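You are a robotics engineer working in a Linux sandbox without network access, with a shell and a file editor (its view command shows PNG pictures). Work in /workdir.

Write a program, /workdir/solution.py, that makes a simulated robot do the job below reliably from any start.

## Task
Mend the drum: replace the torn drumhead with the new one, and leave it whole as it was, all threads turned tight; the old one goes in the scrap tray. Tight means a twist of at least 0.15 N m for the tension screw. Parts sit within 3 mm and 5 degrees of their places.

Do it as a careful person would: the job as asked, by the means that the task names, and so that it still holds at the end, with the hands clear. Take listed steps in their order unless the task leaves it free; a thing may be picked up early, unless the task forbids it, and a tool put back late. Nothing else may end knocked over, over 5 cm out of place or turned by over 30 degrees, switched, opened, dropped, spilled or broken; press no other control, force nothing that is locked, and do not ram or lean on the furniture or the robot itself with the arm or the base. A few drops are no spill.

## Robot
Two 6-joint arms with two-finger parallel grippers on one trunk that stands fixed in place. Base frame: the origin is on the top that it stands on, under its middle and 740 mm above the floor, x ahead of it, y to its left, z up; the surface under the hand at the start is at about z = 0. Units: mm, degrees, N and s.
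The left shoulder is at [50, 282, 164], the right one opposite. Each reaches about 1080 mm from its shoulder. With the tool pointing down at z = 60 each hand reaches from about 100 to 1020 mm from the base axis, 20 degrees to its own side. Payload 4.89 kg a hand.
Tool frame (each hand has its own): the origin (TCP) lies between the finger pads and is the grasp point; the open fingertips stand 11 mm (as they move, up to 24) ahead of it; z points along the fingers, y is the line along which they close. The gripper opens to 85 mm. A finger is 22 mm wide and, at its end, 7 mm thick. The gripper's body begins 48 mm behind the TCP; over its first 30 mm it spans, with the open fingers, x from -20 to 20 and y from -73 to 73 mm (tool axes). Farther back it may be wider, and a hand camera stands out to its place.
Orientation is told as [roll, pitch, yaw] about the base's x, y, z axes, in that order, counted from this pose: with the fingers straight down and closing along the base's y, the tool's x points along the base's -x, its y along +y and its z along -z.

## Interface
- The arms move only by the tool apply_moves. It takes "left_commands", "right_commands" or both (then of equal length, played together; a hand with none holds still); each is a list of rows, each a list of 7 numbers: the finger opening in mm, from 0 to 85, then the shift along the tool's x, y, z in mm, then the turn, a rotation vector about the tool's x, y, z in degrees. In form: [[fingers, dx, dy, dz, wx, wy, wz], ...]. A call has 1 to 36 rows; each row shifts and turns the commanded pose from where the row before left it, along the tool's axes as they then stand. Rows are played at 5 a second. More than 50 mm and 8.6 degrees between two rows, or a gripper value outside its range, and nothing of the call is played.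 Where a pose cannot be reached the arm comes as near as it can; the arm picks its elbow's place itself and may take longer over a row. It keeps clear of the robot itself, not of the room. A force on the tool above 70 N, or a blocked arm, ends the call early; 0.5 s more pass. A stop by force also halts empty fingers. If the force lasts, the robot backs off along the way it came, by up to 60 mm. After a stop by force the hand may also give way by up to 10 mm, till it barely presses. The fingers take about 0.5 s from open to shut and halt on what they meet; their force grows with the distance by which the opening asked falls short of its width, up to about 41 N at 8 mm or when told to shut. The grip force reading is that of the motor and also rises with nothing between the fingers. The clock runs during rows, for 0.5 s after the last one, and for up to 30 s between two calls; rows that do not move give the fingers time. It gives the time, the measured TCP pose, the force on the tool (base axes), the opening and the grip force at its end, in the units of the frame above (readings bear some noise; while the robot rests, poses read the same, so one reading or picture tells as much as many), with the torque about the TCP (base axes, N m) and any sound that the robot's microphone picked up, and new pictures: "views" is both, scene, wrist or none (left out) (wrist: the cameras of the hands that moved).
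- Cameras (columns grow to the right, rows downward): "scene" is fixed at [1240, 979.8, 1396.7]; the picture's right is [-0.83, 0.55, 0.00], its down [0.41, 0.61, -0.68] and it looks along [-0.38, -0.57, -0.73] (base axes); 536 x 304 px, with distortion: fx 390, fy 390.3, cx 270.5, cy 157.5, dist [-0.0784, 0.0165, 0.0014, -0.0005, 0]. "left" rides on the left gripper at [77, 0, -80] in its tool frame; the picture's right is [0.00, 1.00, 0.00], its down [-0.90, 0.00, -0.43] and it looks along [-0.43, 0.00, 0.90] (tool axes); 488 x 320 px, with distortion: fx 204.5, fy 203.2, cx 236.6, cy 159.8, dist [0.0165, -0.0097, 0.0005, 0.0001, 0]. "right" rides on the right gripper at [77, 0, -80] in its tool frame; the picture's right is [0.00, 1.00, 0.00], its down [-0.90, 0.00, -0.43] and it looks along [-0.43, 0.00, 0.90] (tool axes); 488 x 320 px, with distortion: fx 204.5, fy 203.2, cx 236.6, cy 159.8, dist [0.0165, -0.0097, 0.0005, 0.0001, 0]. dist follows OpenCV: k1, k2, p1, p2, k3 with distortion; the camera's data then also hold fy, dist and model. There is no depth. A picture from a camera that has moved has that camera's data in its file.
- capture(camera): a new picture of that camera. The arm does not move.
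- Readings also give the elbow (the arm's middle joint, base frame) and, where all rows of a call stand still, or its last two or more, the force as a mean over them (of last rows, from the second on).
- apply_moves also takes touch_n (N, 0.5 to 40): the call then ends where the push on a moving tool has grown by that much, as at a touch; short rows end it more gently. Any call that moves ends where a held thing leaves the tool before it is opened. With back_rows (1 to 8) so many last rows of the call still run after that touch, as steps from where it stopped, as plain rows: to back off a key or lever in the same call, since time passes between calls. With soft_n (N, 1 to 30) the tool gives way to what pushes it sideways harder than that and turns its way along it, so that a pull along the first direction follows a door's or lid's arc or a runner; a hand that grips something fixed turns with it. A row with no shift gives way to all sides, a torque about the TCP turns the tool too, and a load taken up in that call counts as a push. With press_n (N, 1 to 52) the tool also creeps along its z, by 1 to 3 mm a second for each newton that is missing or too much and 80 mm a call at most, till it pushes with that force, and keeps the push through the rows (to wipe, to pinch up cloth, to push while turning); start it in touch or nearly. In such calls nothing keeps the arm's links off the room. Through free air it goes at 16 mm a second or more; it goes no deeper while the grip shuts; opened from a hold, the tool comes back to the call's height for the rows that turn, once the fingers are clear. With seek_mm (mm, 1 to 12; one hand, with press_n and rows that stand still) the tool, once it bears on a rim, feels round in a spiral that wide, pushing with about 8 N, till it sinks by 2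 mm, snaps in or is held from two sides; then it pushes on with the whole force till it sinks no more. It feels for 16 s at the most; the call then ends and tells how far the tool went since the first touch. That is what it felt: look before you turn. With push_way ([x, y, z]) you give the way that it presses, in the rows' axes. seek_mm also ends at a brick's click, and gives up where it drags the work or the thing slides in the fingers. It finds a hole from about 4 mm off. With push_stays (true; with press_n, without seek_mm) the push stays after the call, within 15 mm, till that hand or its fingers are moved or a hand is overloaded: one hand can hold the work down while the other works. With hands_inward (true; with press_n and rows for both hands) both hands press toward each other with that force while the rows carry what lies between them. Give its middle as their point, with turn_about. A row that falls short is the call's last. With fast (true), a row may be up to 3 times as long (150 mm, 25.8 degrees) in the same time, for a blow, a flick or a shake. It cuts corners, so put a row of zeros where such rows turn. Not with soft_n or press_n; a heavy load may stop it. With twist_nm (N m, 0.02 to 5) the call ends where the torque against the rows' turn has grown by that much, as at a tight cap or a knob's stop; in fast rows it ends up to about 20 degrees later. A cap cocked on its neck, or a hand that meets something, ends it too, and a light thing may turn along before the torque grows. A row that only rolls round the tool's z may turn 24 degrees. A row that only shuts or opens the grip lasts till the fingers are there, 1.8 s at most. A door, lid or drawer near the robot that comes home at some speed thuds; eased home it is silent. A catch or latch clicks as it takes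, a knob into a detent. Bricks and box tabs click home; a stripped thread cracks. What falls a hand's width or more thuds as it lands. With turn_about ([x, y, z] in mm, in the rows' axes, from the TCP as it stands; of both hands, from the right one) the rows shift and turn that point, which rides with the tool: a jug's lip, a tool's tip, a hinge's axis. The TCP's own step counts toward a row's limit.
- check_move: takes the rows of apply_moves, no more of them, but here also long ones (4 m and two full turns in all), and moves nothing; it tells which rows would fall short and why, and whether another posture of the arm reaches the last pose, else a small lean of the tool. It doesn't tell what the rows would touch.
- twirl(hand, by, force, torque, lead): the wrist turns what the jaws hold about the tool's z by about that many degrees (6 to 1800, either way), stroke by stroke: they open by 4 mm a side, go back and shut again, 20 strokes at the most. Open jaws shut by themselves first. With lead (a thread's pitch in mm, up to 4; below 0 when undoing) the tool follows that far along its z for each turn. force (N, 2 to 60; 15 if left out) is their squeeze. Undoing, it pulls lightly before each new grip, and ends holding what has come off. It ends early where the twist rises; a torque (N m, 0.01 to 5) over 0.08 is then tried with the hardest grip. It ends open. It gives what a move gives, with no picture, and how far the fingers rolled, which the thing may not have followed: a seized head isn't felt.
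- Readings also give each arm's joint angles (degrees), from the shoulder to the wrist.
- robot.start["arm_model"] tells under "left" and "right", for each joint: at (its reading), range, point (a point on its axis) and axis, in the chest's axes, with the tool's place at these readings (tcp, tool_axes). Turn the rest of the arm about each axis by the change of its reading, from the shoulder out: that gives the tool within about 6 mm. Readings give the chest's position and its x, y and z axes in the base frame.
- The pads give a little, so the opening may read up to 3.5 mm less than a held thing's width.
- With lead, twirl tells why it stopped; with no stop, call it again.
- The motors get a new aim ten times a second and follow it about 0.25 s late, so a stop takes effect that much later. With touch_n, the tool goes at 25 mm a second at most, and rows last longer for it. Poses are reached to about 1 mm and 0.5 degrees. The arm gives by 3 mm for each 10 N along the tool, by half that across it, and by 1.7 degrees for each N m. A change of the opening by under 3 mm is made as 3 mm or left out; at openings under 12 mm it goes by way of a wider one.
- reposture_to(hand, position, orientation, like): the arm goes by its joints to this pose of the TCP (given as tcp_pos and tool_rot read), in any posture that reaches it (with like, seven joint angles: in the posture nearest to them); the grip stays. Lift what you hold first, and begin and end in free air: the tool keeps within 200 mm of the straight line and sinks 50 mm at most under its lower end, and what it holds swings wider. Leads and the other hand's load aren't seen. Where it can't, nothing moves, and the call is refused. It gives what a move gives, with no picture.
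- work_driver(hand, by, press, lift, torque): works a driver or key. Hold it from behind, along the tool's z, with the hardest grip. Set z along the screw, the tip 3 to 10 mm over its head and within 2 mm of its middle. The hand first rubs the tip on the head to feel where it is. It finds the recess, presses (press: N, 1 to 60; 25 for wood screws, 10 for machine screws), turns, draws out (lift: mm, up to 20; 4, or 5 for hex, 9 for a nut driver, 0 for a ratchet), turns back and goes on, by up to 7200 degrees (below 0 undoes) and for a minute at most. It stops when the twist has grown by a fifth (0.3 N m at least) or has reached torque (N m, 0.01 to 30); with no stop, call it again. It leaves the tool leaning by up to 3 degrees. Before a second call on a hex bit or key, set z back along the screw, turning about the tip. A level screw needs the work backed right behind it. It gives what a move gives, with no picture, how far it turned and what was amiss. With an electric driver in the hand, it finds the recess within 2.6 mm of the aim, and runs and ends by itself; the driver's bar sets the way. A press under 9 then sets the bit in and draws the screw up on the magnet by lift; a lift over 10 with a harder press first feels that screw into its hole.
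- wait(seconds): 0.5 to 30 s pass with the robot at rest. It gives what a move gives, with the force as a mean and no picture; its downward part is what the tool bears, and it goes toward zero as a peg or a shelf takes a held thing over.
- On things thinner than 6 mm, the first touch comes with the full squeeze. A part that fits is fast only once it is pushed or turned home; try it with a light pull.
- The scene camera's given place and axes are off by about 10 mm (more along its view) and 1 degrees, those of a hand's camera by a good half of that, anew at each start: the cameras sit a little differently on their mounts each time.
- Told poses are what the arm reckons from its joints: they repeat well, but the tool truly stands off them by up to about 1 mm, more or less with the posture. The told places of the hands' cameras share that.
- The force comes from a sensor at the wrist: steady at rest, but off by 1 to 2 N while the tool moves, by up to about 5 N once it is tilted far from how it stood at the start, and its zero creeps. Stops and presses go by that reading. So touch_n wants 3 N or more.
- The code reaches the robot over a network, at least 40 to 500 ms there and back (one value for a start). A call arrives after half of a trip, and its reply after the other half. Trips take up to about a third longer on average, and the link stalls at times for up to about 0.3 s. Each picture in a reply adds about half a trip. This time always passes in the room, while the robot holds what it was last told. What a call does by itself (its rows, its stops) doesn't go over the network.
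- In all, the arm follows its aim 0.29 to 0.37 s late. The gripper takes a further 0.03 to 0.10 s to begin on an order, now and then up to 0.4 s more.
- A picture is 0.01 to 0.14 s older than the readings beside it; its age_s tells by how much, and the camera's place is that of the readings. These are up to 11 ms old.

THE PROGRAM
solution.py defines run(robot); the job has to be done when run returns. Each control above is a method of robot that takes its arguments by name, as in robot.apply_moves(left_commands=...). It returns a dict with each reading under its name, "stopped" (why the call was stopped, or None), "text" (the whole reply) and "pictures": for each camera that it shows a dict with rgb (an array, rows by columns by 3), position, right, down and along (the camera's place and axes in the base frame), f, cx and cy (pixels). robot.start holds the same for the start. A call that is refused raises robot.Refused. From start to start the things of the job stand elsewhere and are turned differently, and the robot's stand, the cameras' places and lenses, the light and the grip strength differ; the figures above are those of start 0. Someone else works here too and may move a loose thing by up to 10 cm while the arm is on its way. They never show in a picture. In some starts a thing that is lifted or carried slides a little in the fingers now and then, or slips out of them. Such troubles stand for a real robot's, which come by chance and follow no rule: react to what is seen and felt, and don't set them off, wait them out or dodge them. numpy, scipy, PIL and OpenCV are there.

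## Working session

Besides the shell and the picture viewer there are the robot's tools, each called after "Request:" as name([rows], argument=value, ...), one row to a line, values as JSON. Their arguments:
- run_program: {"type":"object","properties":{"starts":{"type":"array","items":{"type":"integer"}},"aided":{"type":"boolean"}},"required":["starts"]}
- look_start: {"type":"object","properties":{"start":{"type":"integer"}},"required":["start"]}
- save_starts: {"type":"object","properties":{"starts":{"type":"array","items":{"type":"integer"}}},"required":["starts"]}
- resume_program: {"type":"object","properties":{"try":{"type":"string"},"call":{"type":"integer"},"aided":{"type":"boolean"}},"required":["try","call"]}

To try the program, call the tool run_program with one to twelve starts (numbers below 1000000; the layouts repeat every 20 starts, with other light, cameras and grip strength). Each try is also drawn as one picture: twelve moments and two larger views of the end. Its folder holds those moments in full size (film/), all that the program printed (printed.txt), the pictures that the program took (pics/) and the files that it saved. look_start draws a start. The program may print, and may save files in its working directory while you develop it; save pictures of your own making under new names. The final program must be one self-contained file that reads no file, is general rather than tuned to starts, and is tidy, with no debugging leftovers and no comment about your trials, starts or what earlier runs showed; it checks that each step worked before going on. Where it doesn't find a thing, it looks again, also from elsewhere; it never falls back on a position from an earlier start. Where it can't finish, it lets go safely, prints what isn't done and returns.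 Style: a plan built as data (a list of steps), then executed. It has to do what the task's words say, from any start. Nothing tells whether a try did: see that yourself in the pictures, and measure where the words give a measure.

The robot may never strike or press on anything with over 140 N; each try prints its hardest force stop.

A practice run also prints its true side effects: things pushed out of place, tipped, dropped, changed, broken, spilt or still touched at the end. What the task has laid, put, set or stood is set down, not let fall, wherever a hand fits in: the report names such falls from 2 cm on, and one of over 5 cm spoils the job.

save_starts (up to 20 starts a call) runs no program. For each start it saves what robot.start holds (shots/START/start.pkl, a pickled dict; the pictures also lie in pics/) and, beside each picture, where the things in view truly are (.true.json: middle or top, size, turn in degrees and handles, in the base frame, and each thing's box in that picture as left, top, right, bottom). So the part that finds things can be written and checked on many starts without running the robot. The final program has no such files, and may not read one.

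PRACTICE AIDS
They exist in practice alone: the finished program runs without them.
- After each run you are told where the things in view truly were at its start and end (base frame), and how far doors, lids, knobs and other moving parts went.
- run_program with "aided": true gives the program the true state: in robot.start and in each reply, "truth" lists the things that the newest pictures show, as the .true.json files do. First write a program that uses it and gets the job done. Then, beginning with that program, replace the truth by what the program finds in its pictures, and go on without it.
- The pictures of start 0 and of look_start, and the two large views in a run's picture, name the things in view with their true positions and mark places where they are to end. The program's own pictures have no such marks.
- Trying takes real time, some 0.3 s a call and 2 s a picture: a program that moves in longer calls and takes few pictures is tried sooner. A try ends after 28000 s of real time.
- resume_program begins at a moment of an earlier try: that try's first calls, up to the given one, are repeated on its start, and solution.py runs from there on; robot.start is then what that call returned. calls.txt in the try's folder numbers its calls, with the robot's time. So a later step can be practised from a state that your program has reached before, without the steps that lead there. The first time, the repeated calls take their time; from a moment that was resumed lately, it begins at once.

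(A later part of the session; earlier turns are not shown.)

```bash
cd /workdir; tail -15 src/b_plan.py; head -40 src/c_vision.py; cat src/d_shapes.py src/e_bench.py
```

```text
            room[i, j, a, b] = min(left[a], right[b], room_between(bodies[0][a], bodies[1][b]) - 5, 20.0)
    effort = np.abs(np.array(slants)[:, :2]) @ [0.12, 0.1]
    effort = np.add.outer(effort, effort)
    options = []
    for first, last in itertools.product(range(len(lines)), repeat=2):
        if squarely is None or abs(wrap(lines[last] - squarely, 90)) < 1:
            along = np.round(first + np.r_[0, 0, shares, 1, 1] * (last - first)).astype(int)
            least = room[range(len(stations)), along].min(axis=0)
            a, b = np.unravel_index(np.argmax(least - effort), least.shape)
            merit = least[a, b] - effort[a, b] - 0.1 * abs(last - first) - 3 * (lines[first] > 150)
            options.append((merit, least[a, b], lines[first], lines[last], slants[a], slants[b]))
    _, least, first, last, *chosen = max(options)
    if least < -3:
        raise Trouble("the hands have no room to carry the drumhead")
    return first, last, dict(zip(arms, chosen))


# ---------------------------------------------------------------- seeing

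FINGER_ROW = 178


class Shape:
    """The edges of a thing as points with their directions, and the round walls that hide some.

    A wall is the middle of its foot, its axis, its radius and its height.
    """

    def __init__(self, points=(), tangents=(), walls=(), period=0.0):
        self.points = np.reshape(points, (-1, 3)).astype(float)
        self.tangents = np.reshape(tangents, (-1, 3)).astype(float)
        self.walls = np.reshape(walls, (-1, 8)).astype(float)
        self.period = period

    def __add__(self, other):
        return Shape(np.vstack([self.points, other.points]), np.vstack([self.tangents, other.tangents]),
                     np.vstack([self.walls, other.walls]), max(self.period, other.period))

    def put(self, place, lift=0.0, tilt=LEVEL):
        rot, shift = turned([*tilt, 0]) @ turned([0, 0, place[2]]), at(place, lift)
        walls = np.hstack([self.walls[:, :3] @ rot.T + shift, self.walls[:, 3:6] @ rot.T, self.walls[:, 6:]])
        return Shape(self.points @ rot.T + shift, self.tangents @ rot.T, walls, self.period)

    def repeating(self, period):
        return Shape(self.points, self.tangents, self.walls, period)


def ring(radius, z, count=None):
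    angles = np.linspace(0, 360, count or int(np.clip(1.3 * radius, 16, 64)), endpoint=False)
    return Shape(z * UP + radius * heading(angles), heading(angles + 90))


def wall(radius, low, high):
    return Shape(walls=[0, 0, low, *UP, radius, high - low])



# ---------------------------------------------------------------- what the things look like

LUGS = 96.0 * heading(90.0 * np.arange(4))
HOLES = np.array([[x, 0.0, 0.0] for x in (-70.0, -23.3, 23.3, 70.0)])
HOOP_WALL = 82.0
SCREW_LENGTH = 67.0
SCREW_TOP, LOOSE_TOP, PARKED_TOP = 127.0, 133.5, 75.0
TUBE_TOP, LUG_TOP, EAR_TOP, TRAY_TOP = 45.0, 72.0, 97.0, 27.0
RIM_ON_DRUM, RIM_ON_STAND, RIM_IN_TRAY, HOOP_ON_DRUM, SKIN = 83.0, 31.0, 5.0, 92.0, 19.0


def several(shape, spots, lift=0.0):
    return sum((shape.put(at(point, 0), lift) for point in spots), Shape())


SCREW = ring(12, 0, count=24) + wall(12, -14, 0)
ROUND_SCREW = ring(15, 1) + ring(15, -15) + ring(9, -32)
ROUND_TUBE = ring(12, TUBE_TOP) + ring(12, 3)
TUBE = ring(3.9, 0, count=12) + ring(10.25, 0, count=20)
EAR = ring(8.7, 5, count=20) + ring(4.6, 5, count=12)
LUG = ring(4.7, 0, count=16) + ring(7.6, 0, count=20)
LUG_TOPS = several(LUG, LUGS, LUG_TOP)
TIP_END = np.linspace(110, 250, 9)
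TIP = (Shape(2.4 * heading(TIP_END) + 2 * UP, heading(TIP_END + 90))
       + line((0, 2.4, 0), (0, 2.4, 20), 3) + line((0, -2.4, 0), (0, -2.4, 20), 3))
SCREW_OUTLINE = (((-7, 4, 0), (-7, 14, 0)), ((-8, 12.2, 0), (8, 12.2, 0)), ((7, 5, 0), (7, 14, 0)),
                 ((6, 5.5, -3), (24, 5.5, -3)), ((22, 2.4, -6), (43, 2.4, -6)), ((40, 2.4, -10), (60, 2.4, -10)))
LYING_SCREW = sum((line(*np.multiply(ends, [1, side, 1]), 3) for ends in SCREW_OUTLINE for side in (1, -1)),
                  Shape(period=360))
UPENDED_SCREW = ring(12.2, 7, count=24) + ring(12.2, -7, count=24) + ring(5.5, 23, count=12) + wall(12, -7, 7)
STANDING_SCREW = ring(12, 7, count=24) + wall(11.5, -7, 7)
DOT = ring(20.5, SKIN, count=48)
HEAD = ring(78.5, SKIN - 1) + ring(85, 6) + wall(78, 0, SKIN - 1) + wall(84.5, 0, 6)
SHELL = ring(76, 100) + ring(70, 100) + wall(75, 0, 100)
HOOP_RINGS = ring(84.3, 21) + ring(80, 21) + wall(84, 0, 21)
HOOP = (HOOP_RINGS + several(EAR, LUGS)).repeating(90)
BAND = sum((ring(radius, z, count=36) for radius in (80, 84.3) for z in (0, 21)), wall(HOOP_WALL, 0, 21))
LOOSE_HOOP = (BAND + several(EAR, LUGS)).repeating(90)
UPTURNED_HOOP = (BAND + several(EAR, LUGS, 16)).repeating(90)
LARGE_RINGS = ring(HOOP_WALL, 0, count=20) + ring(HOOP_WALL, 21, count=20).put([0, 0, 9])
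PLATE = oblong(95.3, 25.3, 3).repeating(180)
POST = ring(44, RIM_ON_STAND + SKIN)
TRAY = oblong(102.3, 102.3, TRAY_TOP).repeating(90)
LEAFLET_FOOT = line((96, -210, 2), (96, 210, 2))
LEAFLET = LEAFLET_FOOT + line((97, 210, 2), (1, 210, 170), 4) + line((97, -210, 2), (1, -210, 170), 4)
ROUND_LEAFLET = sum((oblong(96 - 11 * n, 214, 33 * n).put([-7 * n, 0, 0]) for n in range(9)), Shape())
MARKS = {
    "drum": [(SCREW, SCREW_TOP, lug) for lug in LUGS],
    "stand": [(TUBE, TUBE_TOP, hole) for hole in HOLES],
    "new head": [(DOT.put([0, 0, 0], -SKIN), RIM_ON_STAND + SKIN, np.zeros(3))],
}


def find_leaflet(views):
    """The place of the leaflet that stands between the arms: first lines that may be its foot, then its sides."""
    def agreement(place, shape=LEAFLET):
        return np.prod(match(views, shape, place))

    y = np.mean([view.picture["position"][1] for view in views]) / 2
    grid = np.array([[(x, y, yaw) for x in np.arange(130.0, 280.0, 2)] for yaw in np.arange(-8.0, 8.1)])
    scores = np.array([[agreement(place, LEAFLET_FOOT) for place in row] for row in grid])
    peaks = scores == ndimage.maximum_filter(scores, 3)
    places = []
    for foot in grid[peaks][np.argsort(-scores[peaks])[:5]]:
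        place = max((foot + shift * heading(foot[2] + 90) for shift in np.arange(-400, 400, 2)), key=agreement)
        places.append(refine(views, LEAFLET.repeating(360), place)[0])
    return max(places, key=agreement)


def which_lies(views, shapes, start):
    """Which of some large round shapes lies near a start (place, lift, tilt): (agreement, shape, its lie)."""
    place, lift, tilt = refine(views, BAND, *start, True, True)
    turns = itertools.product(shapes, (at(place, yaw) for yaw in range(-45, 45, 3)))
    shape, place = max(turns, key=lambda turn: match(views, *turn, lift, tilt))
    lie = refine(views, shape, place, lift, tilt, True, True)
    return match(views, shape, *lie)[0], shape, lie


def screw_head(view, near, top, within):
    """The middle of an upright screw's head close to a point, or None if the picture shows none."""
    agreement, place = pinpoint(view, SCREW, near, top)
    return place if agreement > 0.6 and apart(place, near) < within else None


def screw_in_hole(view, hole, top, bare, lift):
    """Whether a picture shows a screw's head over a hole rather than the bare hole."""
    agreement, place = pinpoint(view, SCREW, hole, top)
    return agreement > max(0.55, pinpoint(view, bare, hole, lift)[0]) and apart(place, hole) < 7


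def fallen_screw(views, shape, brass):
    """How a screw in some posture has its head at a spot of brass: (agreement, head, direction, posture)."""
    def agreement(lie):
        return match(views, shape, *lie)[0] * (np.linalg.norm(at(*lie) - at(brass, z)) < reach + 10)

    z, reach = (brass[2] + 45, 25) if shape is STANDING_SCREW else (brass[2] + 4, 12)
    starts = [at(brass + offset, yaw) for offset in ROUND_ABOUT[:7] for yaw in np.arange(0, max(shape.period, 1), 3)]
    starts = sorted(starts, key=lambda start: -agreement((start, z)))[:8]
    starts += [start for view in views for start in guesses(view, shape.put([0, 0, 0], z), at(brass, 0), reach)]
    place, lift = max((refine(views, shape, start, z, free_lift=True)[:2] for start in starts), key=agreement)
    return agreement((place, lift)), at(place, max(lift, brass[2] - 3)), place[2], shape


def brass_in(view, known):
    """Which pixels of a picture show brass, leaving out those round things given as clouds of points."""
    rgb = view.rgb[:FINGER_ROW] + 3
    coolness = rgb[..., 2] / rgb[..., 0]
    on_table = (coolness > np.percentile(coolness, 60)) & (coolness < np.percentile(coolness, 90))
    grey = np.median((rgb / rgb[..., 1:2])[on_table], axis=0)
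    hue, saturation, value = np.moveaxis(cv2.cvtColor(rgb / grey, cv2.COLOR_RGB2HSV), -1, 0)
    gleam = (hue > 52) & (hue < 110) & (saturation > 0.15) & (value > 200)
    brass = gleam | (hue > 30) & (hue < 70) & (saturation > 0.5)
    return (brass & (view.outline(known)[:FINGER_ROW] == 0)).astype(np.float32)


def brass_spots(views, floors, known):
    """Where two pictures or more show brass on the table or on a round floor (place, radius, height), best first."""
    grid = np.stack(np.meshgrid(np.arange(60.0, 740.0, 3), np.arange(-620.0, 620.0, 3), 10.0), axis=-1)[:, :, 0]
    for place, radius, height in floors:
        grid[np.linalg.norm(grid[..., :2] - place[:2], axis=-1) < radius, 2] += height
    shares = [cv2.remap(brass_in(view, known), view.project(grid).astype(np.float32), None, cv2.INTER_LINEAR)
              for view in views]
    second, best = np.sort(ndimage.gaussian_filter(shares, (0, 2.5, 2.5)), axis=0)[-2:]
    score = second * (1 + best)
    peaks = (score == ndimage.maximum_filter(score, 15)) & (second > 0.08)
    return grid[peaks][np.argsort(-score[peaks])]


def brass_round(view, point, known):
    """The middle of the brass that a picture shows round a point, or None if it is too little for a screw's head."""
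    offsets = np.arange(-26.0, 27.0, 2)
    grid = point + np.stack(np.meshgrid(offsets, offsets, 0), axis=-1)[:, :, 0]
    share = cv2.remap(brass_in(view, known), view.project(grid).astype(np.float32), None, cv2.INTER_LINEAR)
    return np.tensordot(share, grid, 2) / share.sum() if share.sum() > 50 else None


def gaps_on_table(point, places):
    """How far a point of the table is from each thing's footprint, the arms' feet and the table's edges."""
    def box(place, half_x, half_y):
        local = np.abs(turned([0, 0, -place[2]]) @ at(point[:2] - place[:2], 0))[:2] - [half_x, half_y]
        return np.linalg.norm(np.maximum(local, 0)) + min(local.max(), 0)

    return {
        "drum": apart(point, places["drum"]) - 104,
        "new head": apart(point, places["new head"]) - 127,
        "stand": box(places["stand"], 95, 25),
        "tray": box(places["tray"], 103, 103),
        "leaflet": box(places["leaflet"], 96, 210),
        "arms": apart([point[0], abs(point[1])], [60, 420]) - 100,
        "edges": min(720 - point[0], 590 - abs(point[1] - places["leaflet"][1])),
    }


# ---------------------------------------------------------------- getting about and looking

TRAVEL_HEIGHT, LOAD_HEIGHT = 230.0, 138.0
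CAMERA_OUT, CAMERA_UP = 77.0, 80.0
GUARD = 5.0
LOAD_MARGIN = 35.0
DETOURS = ((80, 0), (0, -80), (60, 80), (80, -80), (150, 80), (150, 180))
AGREES = {"drum": 0.48, "new head": 0.65, "stand": 0.5, "tray": 0.62, "hoop": 0.48, "old head": 0.5,
          "loose head": 0.55, "fallen screw": 0.44}


class Bench(Rig):
    """The robot together with what it has seen of the table."""

    def __init__(self, robot):
        super().__init__(robot)
        self.places = {}
        self.mounts = {arm: np.zeros(6) for arm in self.arms}

    def room(self, arm, p, load=None, other_at=None):
        """The least gap that an arm at a pose and its load (points in the tool's axes) leave to anything."""
        other = self.other(arm)
        body, beside = limbs(arm, p), limbs(other, other.home if other_at is None else other_at)
        gaps = [room_around(body, self.places), room_between(body, beside)]
        if load is not None and body is not None:
            carried = np.c_[p[:3] + load @ axes(p).T, np.full(len(load), LOAD_MARGIN)]
            gaps += [off_leaflet(carried[:, :3], self.places["leaflet"]).min() - 15,
                     room_between(carried, beside), room_between(carried, body[UPPER_ARM])]
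        return min(gaps)

    def aloft(self, arm, p, load=None):
        """The pose at travelling height over a pose; a load is kept low. Room for the arm goes before either."""
        heights = TRAVEL_HEIGHT - np.array([0, 15, 30])
        if load is not None:
            heights = LOAD_HEIGHT - (load @ axes(p)[2]).min() + np.array([0, 20, 40, 65])
        choices = [raised(p, max(p[2], height)) for height in heights]
        return max(choices, key=lambda choice: min(self.room(arm, choice, load), 12.0))

    def drawn_clear(self, arm, p, load):
        """The pose aloft over a pose, drawn aside if the load has too little room there."""
        above = self.aloft(arm, p, load)
        if self.room(arm, above, load) > 5:
            return above
        choices = [above + np.r_[far * heading(angle), 0, 0, 0] for far in (20, 45) for angle in range(0, 360, 45)]
        return max(choices, key=lambda choice: min(self.room(arm, choice, load), 8.0))

    def upright_room(self, arm, point, z):
        p = pose(at(point, z), arm.mid_yaw(point))
        return min(self.room(arm, p), self.room(arm, self.aloft(arm, p)))

    def nearest_hand(self, point):
        def ease(arm):
            return min(self.upright_room(arm, point, TRAVEL_HEIGHT), 20.0) - 0.01 * apart(point, arm.base)

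        return max(self.arms, key=ease)

    def way(self, arm, start, end, load=None, other_at=None):
        """The corners of a clear way from above one pose to above another, or None."""
        def room(*corners):
            poses = [p for a, b in zip(corners, corners[1:]) for p in between(a, b, 45.0, 20.0)]
            return min(self.room(arm, p, load, other_at) for p in poses)

        start, end = self.aloft(arm, start, load), self.aloft(arm, end, load)
        enough = min(15.0, room(start, start), room(end, end)) - 2
        middle = (start + end) / 2
        back, aside = heading(bearing(arm.base - middle[:3])), heading(bearing(end - start) + 90)
        detours = [rise * UP + pull * back for rise, pull in DETOURS]
        if load is not None:
            detours = [by * aside for by in (60, -60, 130, -130)] + detours
        ways = [[start, end]] + [[start, middle + np.r_[detour, 0, 0, 0], end] for detour in detours]
        outward = np.array([0, -60 * arm.side, 40, 0, 0, 0])
        ways += [[start, start + outward, end], [start, end + outward, end]]
        rooms = []
        for corners in ways:
            rooms.append(room(*corners))
            if rooms[-1] >= enough:
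                break
        return ways[np.argmax(rooms)] if max(rooms) >= 0 else None

    def travel(self, arm, target, grip=None):
        """Take a hand up and across until it stands over a target, clear of all that is on the table."""
        way = self.way(arm, arm.aim, target, arm.load, self.other(arm).aim)
        if way is None:
            raise Trouble(f"the {arm.name} arm has no clear way")
        if grip is not None and arm.aim[2] < way[0][2] - 1:
            arm.go(way[0])
        if not arm.go(*way, grip=grip):
            raise Trouble(f"the {arm.name} arm was stopped on its way")
        arm.trust_readings()

    def stow(self, arm):
        if np.abs(arm.aim - arm.home).max() > 20:
            self.travel(arm, arm.home)

    def approach(self, arm, target, grip=None):
        """Travel to a target and come down to it, stopping at any touch."""
        self.travel(arm, target, grip)
        if not arm.go(target, touch_n=GUARD):
            raise Trouble(f"the {arm.name} hand met something on its way down")
        arm.settle(target)

    def view(self, arm):
        return View(self.robot.capture(camera=arm.name)["pictures"][arm.name], self.mounts[arm])

    def look(self, arm, point, height, yaw=None, aside=0.0):
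        """A picture from about that height with a point amid what the fingers leave free, or that far aside."""
        self.stow(self.other(arm))
        yaw = arm.aim[5] if yaw is None else yaw
        ahead = CAMERA_OUT - (height + CAMERA_UP - point[2]) * np.tan(np.radians(10))
        back = bearing(arm.base - point)
        shifts = [np.zeros(3)] + [far * heading(back + angle) for far in (30, 70, 130) for angle in (0, 180, 90, -90)]
        choices = [(shift, 28) for shift in shifts[:9]] + [(shift, 12) for shift in shifts]
        for (shift, margin), turn in itertools.product(choices, (0, 45, -45, 90, -90, 135, -135, 180)):
            offset = turned([0, 0, yaw + turn]) @ [ahead, aside, 0] + shift
            viewpoint = arm.fit(pose(at(point, height) + offset, yaw + turn))
            clear = self.room(arm, viewpoint, arm.load) > 12
            clear = clear and room_by_leaflet(limbs(arm, viewpoint)[UPPER_ARM], self.places) > margin
            if clear and self.way(arm, arm.aim, viewpoint, arm.load):
                self.travel(arm, viewpoint)
                return self.view(arm)
        raise NoView(f"the {arm.name} hand cannot get a view")

    def find(self, arm, name, shape, yaw=None):
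        """Measure where a thing is, looking from higher up and from other sides if need be. Gives the picture."""
        top = shape.points[:, 2].max()
        span = np.linalg.norm(shape.points[:, :2], axis=1).max()
        yaw = arm.aim[5] if yaw is None else yaw
        misses = 0
        for _ in range(7):
            known = self.places[name]
            height = max(TRAVEL_HEIGHT, top + 2.4 * span - CAMERA_UP) + 120 * (misses % 2)
            view = self.look(arm, at(known, top), height, yaw + 70 * (misses // 2))
            fit = search(view, shape, known, 150)
            if merit(fit) < AGREES[name]:
                misses += 1
                continue
            self.places[name], misses = fit[2], 0
            if apart(fit[2], known) < 20 and view.picture["position"][2] < height + CAMERA_UP + 20:
                return view
        raise Trouble(f"the {name} was not found")

    def look_around(self, point, above):
        """Slanting pictures of a point from four sides."""
        arm = self.nearest_hand(point)
        yaws = arm.mid_yaw(point) + np.array([-135, -45, 45, 135])
        yaws = yaws if arm.aim[5] < yaws.mean() else yaws[::-1]
        return [self.look(arm, point, point[2] + above, yaw, 0.3 * above) for yaw in yaws]
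```

```bash
cd /workdir; sed -n 1,480p src/f_job.py
```

```text
# ---------------------------------------------------------------- the job

SCREW_GRIP, SCREW_HANG = 141.5, 9.0
SCREW_OPENING, WIDE_OPENING = 38.0, 64.0
HOOP_GRIP, HOOP_OPENING = 12.2, 25.0
STROKE, PITCH = 320.0, 1.0
TIGHT = 0.25
GENTLY = 1.5
HEAD_IN_HAND = np.array([0.0, 0.0, SCREW_HANG + 7])
LYING_SLOPE, STOOD_UP_LEAN = 11.0, 36.0

# A way to take a lying screw: how far from the middle of its head, how far short of its axis, and how wide it
# is there; the hand's yaw from the screw's direction, its roll about the screw, and its slant.
Pick = collections.namedtuple("Pick", "along short width turn roll slant")
STANDING_UP, PLAIN_PICK, TOPPLING = (Pick(0, 0, 25, 180, 0, slant) for slant in (45, 0, -25))
PICK_KINDS = (
    ((0, 0, 25), (0,), (0, 20, -20)), ((0, 0, 28), (25, -25), (0,)),
    ((0, 10, 17), (90,), (0,)), ((0, 10, 25), (60, 120), (0,)),
    ((20, 0, 11), (0,), (0, 18, -18)), ((37, 0, 5), (0,), (0, 10, -10)), ((50, 0, 5), (0,), (0,)),
)
PICKS = {
    LYING_SCREW: [Pick(*where, turn + flip, roll, slant) for where, turns, rolls in PICK_KINDS
                  for turn, flip, roll, slant in itertools.product(turns, (180, 0), rolls, (0, 20, 40, -20))],
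    UPENDED_SCREW: [Pick(0, 0, 25, turn, 0, slant) for slant in (45, 0) for turn in range(0, 360, 30)],
    STANDING_SCREW: [Pick(0, 0, 25, turn, 0, 0) for turn in range(0, 360, 30)],
}

# A way to hold the hoop: where on it, the hand's yaw from there, and its slant.
Hold = collections.namedtuple("Hold", "angle turn slant")
PLAIN_HOLDS = [Hold(angle, turn, 0) for angle in (45, 135, 225, 315) for turn in (90, -90)]
ALL_HOLDS = [Hold(angle + more, turn, slant) for angle, turn, _ in PLAIN_HOLDS
             for more in (0, -20, 20) for slant in (0, -22, 22, -45, 45)]


def hanging_tip(lean):
    """Where the tip of a screw is, in the tool's axes, that hangs in the fingers at an angle."""
    return HEAD_IN_HAND + turned([0, lean, 0]) @ [0, 0, SCREW_LENGTH - 7]


def lean_of(tip):
    lean = np.degrees(np.arctan2(tip[0], tip[2] - HEAD_IN_HAND[2]))
    return lean if abs(lean) > 4 else 0.0


def tip_pose(tip, point, yaw):
    """The pose in which the held screw stands upright with its tip at a point."""
    return holding_pose(tip, point, yaw, -lean_of(tip))


def picking_pose(arm, head, way, pick):
    """The pose in which a hand takes a screw that lies with its head at a point and its tip in a direction."""
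    point, yaw = head + pick.along * (heading(way) - np.tan(np.radians(LYING_SLOPE)) * UP), way + pick.turn
    rot = turned(pick.roll * heading(way)) @ axes(pose(point, yaw)) @ turned([0, pick.slant, 0])
    return arm.fit(pose_from(point - rot @ (HEAD_IN_HAND + pick.short * UP), rot, yaw))


class Job(Bench):
    """The steps of the job and how far it has come.

    Each part is at a named place, in a "hand", or "astray": out of the hand and not yet seen again.
    """

    def __init__(self, robot):
        super().__init__(robot)
        self.screws = dict.fromkeys(range(4), "drum")
        self.tops = dict.fromkeys(range(4), SCREW_TOP)
        self.hole_of = {}
        self.hoop, self.old_head, self.new_head = "drum", "drum", "stand"
        self.holder, self.hold, self.tip, self.patch = None, None, None, None
        self.drum_stood, self.hoop_offset, self.ears_over_lugs = None, np.zeros(3), True
        self.failed_picks = []

    # ------------------------------------------------------------ seeing the things as they are now

    def shape(self, name):
        if name == "drum":
            if self.hoop == "drum":
                shape = HOOP_RINGS.put([0, 0, 0], HOOP_ON_DRUM)
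                for k, lug in enumerate(LUGS):
                    shape += SCREW.put(lug, self.tops[k]) if self.screws[k] == "drum" else EAR.put(lug, HOOP_ON_DRUM)
            elif "drum" in (self.old_head, self.new_head):
                shape = HEAD.put([0, 0, 0], RIM_ON_DRUM) + LUG_TOPS
            else:
                shape = SHELL + LUG_TOPS
            return (shape + DOT.put([0, 0, 0], RIM_ON_DRUM) if self.new_head == "drum" else shape).repeating(90)
        if name == "stand":
            free = self.free_holes()
            return PLATE + several(TUBE, HOLES[free], TUBE_TOP) + several(SCREW, np.delete(HOLES, free, 0), PARKED_TOP)
        return {"new head": (HEAD + DOT).put([0, 0, 0], RIM_ON_STAND), "tray": TRAY, "hoop": HOOP}[name]

    def scene(self):
        """The edges of all that is known to stand on the table."""
        shapes = [self.shape(name).put(self.places[name]) for name in ("drum", "stand", "tray")]
        shapes.append((self.shape("new head") if self.new_head == "stand" else POST).put(self.places["new head"]))
        shapes.append(wall(75, 0, 100).put(self.places["drum"]))
        if self.old_head == "tray":
            shapes.append(HEAD.put(self.places["old head"], RIM_IN_TRAY))
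        if self.hoop == "table":
            shapes.append(HOOP.put(self.places["hoop"]))
        return sum(shapes, Shape())

    def measure(self, arm, name, yaw=None):
        return self.find(arm, name, self.shape(name), yaw)

    def notice_shifts(self, views):
        """Correct the places of things that pictures clearly show elsewhere."""
        for name in ("drum", "stand", "tray") + ("new head",) * (self.new_head == "stand"):
            shape, place = self.shape(name), self.places[name]
            fit = max((search(view, shape, place, 60) for view in views), key=merit)
            if merit(match(views, shape, fit[2])) > max(AGREES[name], merit(match(views, shape, place)) + 0.2):
                self.places[name] = fit[2]

    def locate(self, name, shapes, usual):
        """Find a large round thing that may lie at any height and askew, or else level at its usual (place, lift).

        Gives which of some shapes it has, and how that lies: (place, lift, tilt).
        """
        leaflet, lookalikes = [ROUND_LEAFLET.put(self.places["leaflet"]).points], Shape()
        for offset in [np.zeros(3)] * 2 + [190 * heading(angle) for angle in range(0, 360, 60)]:
            near = np.clip(at(self.places[name] + offset, 40), (260, -480, 0), (640, 480, 40))
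            views = self.look_around(near, 370)
            self.notice_shifts(views)
            scene = self.scene()
            views = [view.behind(scene) for view in views]
            place, lift, tilt = refine(views, shapes[0], *usual)
            if len(lookalikes.points) or merit(match(views, shapes[0], place, lift)) < 0.48:
                blind = [view.without(scene + lookalikes, leaflet) for view in views]
                agreement, (place, lift, tilt) = best_lie(blind, BAND, lying_guesses(blind, LARGE_RINGS, near))
                if agreement < 0.4:
                    continue
            views = [view.behind(scene) for view in self.look_around(at(place, lift), 230)]
            starts = itertools.product([place], lift + np.array([0, -7, -14, 7]), (tilt, LEVEL))
            agreement, shape, lie = max((which_lies(views, shapes, start) for start in starts), key=BY_SCORE)
            if agreement > AGREES[name] - 0.05:
                self.places[name] = lie[0]
                return shape, lie
            lookalikes += Shape(BAND.points, BAND.tangents).put(*lie)
        raise Trouble(f"the {name} was not found")

    def survey(self):
        """Find everything from above, and learn how the hands' cameras sit on their mounts."""
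        names = ("drum", "new head", "stand", "tray")
        views = {arm: [] for arm in self.arms}
        fits = {name: (0.0, 0.0, None) for name in names}
        for count, (x, y) in enumerate(((370, 240), (540, 220), (480, 340), (640, 160))):
            viewpoints = {arm: pose([x, -arm.side * y, 420], 0) for arm in self.arms}
            self.together(viewpoints, grips=dict.fromkeys(self.arms, 85))
            for arm in self.arms:
                view = self.view(arm)
                views[arm].append(view)
                for name in names:
                    fit = search(view, self.shape(name), at(viewpoints[arm], 0), 260)
                    fits[name] = max(fits[name], fit, key=merit)
            if count and all(merit(fits[name]) > AGREES[name] for name in names):
                break
        else:
            raise Trouble("not found: " + ", ".join(name for name in names if merit(fits[name]) <= AGREES[name]))
        self.places.update({name: fit[2] for name, fit in fits.items()})
        self.places["leaflet"] = np.mean([find_leaflet(views[arm][:1]) for arm in self.arms], axis=0)
        for arm in (self.right, self.left):
            self.tune_camera(arm, views[arm])
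        self.places["leaflet"] = find_leaflet([views[arm][0] for arm in self.arms])
        for name in names:
            found = [search(view, self.shape(name), self.places[name], 60) for arm in self.arms for view in views[arm]]
            self.places[name] = max(found, key=merit)[2]

    def tune_camera(self, arm, views):
        top = at(self.places["drum"], SCREW_TOP)
        for turn, height in ((-135, 290), (-45, 230), (45, 290), (135, 230)):
            views.append(self.look(arm, top, height, arm.mid_yaw(top) + turn))
        marks, starts = [], {}
        for name, parts in MARKS.items():
            for v, view in enumerate(views):
                fit = search(view, self.shape(name), self.places[name], 25)
                if merit(fit) > AGREES[name] - 0.1:
                    starts.update({(v, len(marks) + m): spot(fit[2], part[2]) for m, part in enumerate(parts)})
            marks += [part[:2] for part in parts]
        mount = self.mounts[arm]
        if calibrate(views, marks, starts) > 0.3 or np.abs(mount / [30, 30, 30, 3, 3, 3]).max() > 1:
            mount[:] = 0
            raise Trouble(f"the pictures of the {arm.name} camera do not agree")

    # ------------------------------------------------------------ moving the drum

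    def room_at_screws(self, drum):
        return min(max(self.upright_room(arm, spot(drum, lug), SCREW_GRIP) for arm in self.arms) for lug in LUGS)

    def draw_drum_near(self):
        """Where a screw is out of easy reach, slide the drum to the nearest free place from which it is not."""
        drum = self.places["drum"]
        if self.room_at_screws(drum) > 12:
            return
        before = {name: gap - 1 for name, gap in gaps_on_table(drum, self.places).items() if name != "drum"}
        wishes = ((135, 22), (115, 22), (115, 10))
        for (wide, room), distance, angle in itertools.product(wishes, range(20, 200, 10), range(0, 360, 15)):
            goal = drum + distance * heading(angle)
            gaps = gaps_on_table(goal, self.places)
            if all(gaps[name] > min(gap, wide) for name, gap in before.items()) and self.room_at_screws(goal) > room:
                self.drum_stood = drum if self.drum_stood is None else self.drum_stood
                return self.slide_drum(goal)
        raise Trouble("there is no place from which all screws can be reached")

    def slide_drum_back(self):
        if self.drum_stood is not None:
            self.slide_drum(self.drum_stood)

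    def slide_drum(self, goal):
        arm, hold, _ = self.choose_hoop_hold((self.places["drum"], HOOP_ON_DRUM), (goal, HOOP_ON_DRUM))
        self.measure(arm, "drum")
        self.grip_hoop(arm, hold, self.places["drum"], HOOP_ON_DRUM)
        end = self.hoop_pose(arm, hold, goal, HOOP_ON_DRUM)
        arm.go(np.r_[end[:5], arm.aim[5] + wrap(end[5] - arm.aim[5])], step=8)
        arm.fingers(HOOP_OPENING)
        self.places["drum"] = goal
        self.measure(arm, "drum")
        if apart(self.places["drum"], goal) > 12:
            raise Trouble("the drum did not follow the hand")

    # ------------------------------------------------------------ handling a screw

    def lug(self, k):
        return spot(self.places["drum"], LUGS[k])

    def hole(self, j):
        return spot(self.places["stand"], HOLES[j])

    def free_holes(self):
        taken = [self.hole_of[k] for k, where in self.screws.items() if where == "stand"]
        return [j for j in range(4) if j not in taken]

    def choose_hand_and_hole(self, k):
        """The hand and the stand's hole for a screw, such that the screws still in the drum are served too."""
        waiting = [k] + [n for n, where in self.screws.items() if where == "drum" and n != k]
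        at_lug = {(arm, n): self.upright_room(arm, self.lug(n), SCREW_GRIP) for arm in self.arms for n in range(4)}
        at_hole = {(arm, j): self.upright_room(arm, self.hole(j), PARKED_TOP) for arm in self.arms for j in range(4)}

        def room(arm, n, j):
            return min(at_lug[arm, n], at_hole[arm, j], 30.0 if arm is self.left else 29.0)

        def rooms(holes):
            return sorted(max(room(arm, n, j) for arm in self.arms) for n, j in zip(waiting, holes))

        hole = max(itertools.permutations(self.free_holes(), len(waiting)), key=rooms)[0]
        return max(self.arms, key=lambda arm: room(arm, k, hole)), hole

    def hole_pose(self, arm, j, z, tip):
        """A screw's tip at a height over a hole: fingers closing along the row, the camera away from the drum."""
        towards_drum = bearing(self.places["drum"] - self.places["stand"])
        yaw = towards_drum + wrap(self.places["stand"][2] + 90 - towards_drum, 180)
        choices = [arm.fit(tip_pose(tip, at(self.hole(j), z), yaw + turn)) for turn in (0, 180)]
        return max(choices, key=lambda p: min(self.room(arm, p), 5.0))

    def measure_stand(self, arm, j):
        return self.measure(arm, "stand", self.hole_pose(arm, j, TUBE_TOP, hanging_tip(0))[5])

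    def grip_screw(self, arm):
        arm.grasp("screw", 21.5, 27.0)

    def over_screw(self, arm, k, way):
        """Bring the open fingers round a screw on the drum, ready to undo it (way 1) or do it up (way -1)."""
        view = self.measure(arm, "drum")
        point = screw_head(view, self.lug(k), self.tops[k], 8 if self.tops[k] >= LOOSE_TOP else 3)
        point = self.lug(k) if point is None else point
        start = pose(at(point, SCREW_GRIP), arm.mid_yaw(point) - way * STROKE / 2)
        self.approach(arm, start, SCREW_OPENING)
        return start

    def turn(self, arm, k, by, step=23.5, **options):
        """Turn a gripped screw, following its thread. False if it was stopped."""
        begin = arm.aim
        end = begin + [0, 0, by / 360 * PITCH, 0, 0, by]
        whole = self.play({arm: between(begin, end, 45.0, step)}, **options)
        self.tops[k] += (arm.aim[5] - begin[5]) / 360 * PITCH
        return whole

    def regrip(self, arm, start):
        """Let go of the screw and roll back for another stroke. Gives the force on the free hand."""
        arm.fingers(SCREW_OPENING)
        arm.go(np.r_[start[:5], arm.aim[5]])
        arm.roll(start[5])
        arm.settle(start, 1.2)
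        unloaded = arm.force
        self.grip_screw(arm)
        return unloaded

    def holds_fast(self, arm, unloaded):
        """Pull at the gripped screw until it follows or resists. If the thread holds it, go back down."""
        aim, height = arm.aim, arm.pose[2]
        for pull in np.arange(3.0, 9.0, 1.2):
            self.play({arm: [raised(aim, aim[2] + pull)] * 4})
            if (unloaded - arm.force)[2] > 2.2:
                arm.go(aim)
                return True
            if arm.pose[2] > height + 2.5:
                break
        return False

    def touch_down(self, arm, point, z):
        """Bring the held screw's tip over a point and lower it towards z. Gives how far short it stops."""
        above = tip_pose(self.tip, at(point, point_of(arm.aim, self.tip)[2]), arm.aim[5])
        arm.settle(above, 0.5)
        arm.go(tip_pose(self.tip, at(point, z - 3), above[5]), step=GENTLY, touch_n=3.5)
        return point_of(arm.pose, self.tip)[2] - z

    def feel_in(self, arm, hole, z, slack):
        """Lower the held screw through a hole until its tip is about at z. Gives how far off the hole was found."""
        for offset in ROUND_ABOUT:
            if self.touch_down(arm, hole + offset, z) < slack:
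                return offset
            arm.shift([0, 0, 4])
        self.tip = None
        raise Trouble("the screw does not find its hole")

    def find_tip(self, arm, expected=0.0):
        """Where the held screw's tip is in the tool's axes, if two pictures against the drumhead agree on it."""
        def fit(lean):
            guess = point_of(now, hanging_tip(lean))
            shape = TIP.put([0, 0, now[5]], 0, lean * heading(now[5] + 90)[:2])
            agreement, seen = pinpoint(view, shape, guess, guess[2])
            return agreement - 0.006 * abs(lean - expected), (at(seen, guess[2]) - now[:3]) @ axes(now)

        self.stow(self.other(arm))
        tips, middle = [], arm.mid_yaw(self.places["drum"])
        off = np.clip(arm.aim[5] - middle, -130, 130)
        for yaw in middle + off - np.copysign(np.arange(0, 120, 25), off):
            aside = (20 + 1.2 * expected) * heading(yaw)
            self.travel(arm, arm.fit(pose(at(self.places["drum"], TRAVEL_HEIGHT) + aside, yaw)))
            view, now = self.view(arm), arm.pose
            tip = max((fit(expected + more) for more in (0, -8, 8, -16, 16)), key=BY_SCORE)[1]
            agreement, tip = fit(lean_of(tip))
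            if agreement > 0.5:
                alike = [other for other in tips if np.linalg.norm(tip - other) < 1.3]
                if alike:
                    return np.mean([tip, *alike], axis=0)
                tips.append(tip)
        return None

    # ------------------------------------------------------------ taking screws out

    def take_out_screw(self, k):
        """Bring a screw to the stand from wherever it is."""
        moves = {"drum": self.unscrew, "hand": self.park_screw, "astray": self.look_for_screw}
        for _ in range(8):
            if self.screws[k] == "stand":
                return
            moves[self.screws[k]](k)
        raise Trouble("the screw does not stay in the stand")

    def unscrew(self, k):
        arm, self.hole_of[k] = self.choose_hand_and_hole(k)
        start = self.over_screw(arm, k, 1)
        unloaded = arm.force
        self.grip_screw(arm)
        for stroke in range(16):
            if self.tops[k] > LOOSE_TOP - 0.5 and not self.holds_fast(arm, unloaded):
                break
            if stroke:
                unloaded = self.regrip(arm, start)
            self.turn(arm, k, STROKE)
        else:
            raise Trouble("the screw does not come out")
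        self.holder, self.screws[k], self.tip = arm, "hand", hanging_tip(0)
        if not arm.shift([0, 0, 45], touch_n=GUARD):
            raise Trouble("the screw catches in the hoop")

    def park_screw(self, k):
        """Stand the held screw in its hole. One that hangs in an unknown way is laid down to be taken afresh."""
        arm, j = self.holder, self.hole_of[k]
        if self.tip is None:
            self.tip = self.find_tip(arm)
        if self.tip is None:
            return self.lay_screw_down(k, PLAIN_PICK)
        self.measure_stand(arm, j)
        self.approach(arm, self.hole_pose(arm, j, TUBE_TOP + 14, self.tip))
        self.feel_in(arm, self.hole(j), PARKED_TOP - SCREW_LENGTH, 26)
        arm.fingers(SCREW_OPENING)
        self.screws[k] = "astray"

    def seen_in_stand(self, arm, k):
        view = self.measure_stand(arm, self.hole_of[k])
        for j in self.free_holes():
            if screw_in_hole(view, self.hole(j), PARKED_TOP, TUBE, TUBE_TOP):
                self.screws[k], self.hole_of[k] = "stand", j
                return True
        return False

    def straighten_screw(self, arm, j):
        """Close the fingers loosely over a hole from two sides, so that a screw that sticks in it aslant drops in."""
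        over = self.hole_pose(arm, j, TUBE_TOP - 16, hanging_tip(0))
        across = max((arm.fit(over + [0, 0, 0, 0, 0, turn]) for turn in (90, -90)), key=lambda p: self.room(arm, p))
        for p in (across, over):
            if min(self.room(arm, p), room_for_hand(p, WIDE_OPENING, self.top_edges(PARKED_TOP))) > 0:
                self.approach(arm, p, WIDE_OPENING)
                arm.fingers(28)
                arm.fingers(WIDE_OPENING)

    def look_for_screw(self, k):
        """See whether a screw stands in the stand or in the drum; else find where it lies and pick it up."""
        arm, left_at = self.holder, at(self.holder.aim, 0)
        if self.seen_in_stand(arm, k):
            return
        if apart(left_at, self.hole(self.hole_of[k])) < 50:
            self.straighten_screw(arm, self.hole_of[k])
            if self.seen_in_stand(arm, k):
                return
        self.measure(arm, "drum")
        view = self.look(self.nearest_hand(self.lug(k)), at(self.lug(k), LOOSE_TOP), TRAVEL_HEIGHT)
        if screw_in_hole(view, self.lug(k), LOOSE_TOP, EAR, HOOP_ON_DRUM):
            self.screws[k], self.tops[k] = "drum", LOOSE_TOP
        else:
            self.pick_up_screw(k, *self.find_fallen_screw(left_at))

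    # ------------------------------------------------------------ a screw that has fallen over

    def screw_tops(self):
        """The tops of the screws that are known to be in the drum or in the stand."""
        tops = [at(self.lug(k), self.tops[k]) for k, where in self.screws.items() if where == "drum"]
        return tops + [at(self.hole(j), PARKED_TOP) for j in range(4) if j not in self.free_holes()]

    def stray_brass(self, views):
        """The points at which pictures show brass that is neither a known screw nor a drawing on the leaflet."""
        floors = [(self.places["drum"], 80, RIM_ON_DRUM + SKIN),
                  (self.places["new head"], 44 if self.new_head == "drum" else 80, RIM_ON_STAND + SKIN)]
        if self.old_head == "tray":
            floors.append((self.places["old head"], 80, RIM_IN_TRAY + SKIN))
        known = [ROUND_SCREW.points + top for top in self.screw_tops()]
        known += [ROUND_TUBE.points + self.hole(j) for j in range(4)]
        return brass_spots(views, floors, known + [ROUND_LEAFLET.put(self.places["leaflet"]).points])

    def find_fallen_screw(self, near):
        """The middle of a fallen screw's head, the direction of its tip, and its posture."""
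        middle = at(self.places["drum"] + self.places["stand"], 0) / 2
        around = [middle + [x, y, 0] for y in (0, 220, -220, 400, -400) for x in (-80, 90)]
        around += [spot(self.places["leaflet"], [x, y, 0]) for y in (290, -290) for x in (60, -20)]
        views, inspected, best = [], [], (0.0,)
        for count, point in enumerate([near, near, *around]):
            with contextlib.suppress(NoView):
                views.append(self.look(self.nearest_hand(point), point, 380, 180 * count + 90 * (count // 2)))
            spots = self.stray_brass(views)[:8] if len(views) > 1 else []
            for brass in sorted(spots, key=lambda brass: apart(brass, self.places["tray"]) < 50):
                if all(apart(brass, other) > 20 for other in inspected):
                    inspected.append(brass)
                    with contextlib.suppress(NoView):
                        best = max(best, self.inspect_screw(brass), key=BY_SCORE)
                    if best[0] > AGREES["fallen screw"] + 0.06:
                        return best[1:]
        if best[0] < AGREES["fallen screw"]:
            raise Trouble("the fallen screw was not found")
        return best[1:]

    def inspect_screw(self, near):
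        """Look from three open sides at what may be a fallen screw. Gives the agreement, and how it lies."""
        arm, height, scene = self.nearest_hand(near), max(TRAVEL_HEIGHT, near[2] + 150), self.scene()
        neighbour = min((self.places[name] for name in ("drum", "new head")), key=lambda place: apart(place, near))
        views = [self.look(arm, near, height, bearing(neighbour - near) + turn).behind(scene) for turn in (-80, 0, 80)]
        spots = [brass for brass in self.stray_brass(views) if apart(brass, near) < 30]
        fits = [fallen_screw(views, posture, brass) for posture in PICKS for brass in spots[:2]]
        known = self.screw_tops() + [self.hole(j) for j in range(4)]
        fits = [fit for fit in fits if all(apart(fit[1], point) > 6 for point in known)]
        return max(fits, key=BY_SCORE, default=(0.0,))

    def top_edges(self, above):
        """Points along the edges of all that stands on the table and is higher than that."""
        points = self.scene().points
        return points[points[:, 2] > above]

    def picking_room(self, arm, head, way, pick, edges):
        p = picking_pose(arm, head, way, pick)
        body = limbs(arm, p, pick.width + 12)
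        if body is None or self.room(arm, self.aloft(arm, p)) < 2 or room_by_leaflet(body, self.places) < 2:
            return -100.0
        return room_for_hand(p, pick.width + 12, edges[np.linalg.norm(edges - head, axis=1) < 220])

    def parkers(self, k):
        """The hands that can stand a screw in its hole after taking it lying."""
        tip = hanging_tip(STOOD_UP_LEAN)
        rooms = {arm: self.room(arm, self.hole_pose(arm, self.hole_of[k], TUBE_TOP, tip)) for arm in self.arms}
        return [arm for arm in self.arms if rooms[arm] >= min(5.0, max(rooms.values()))]
```

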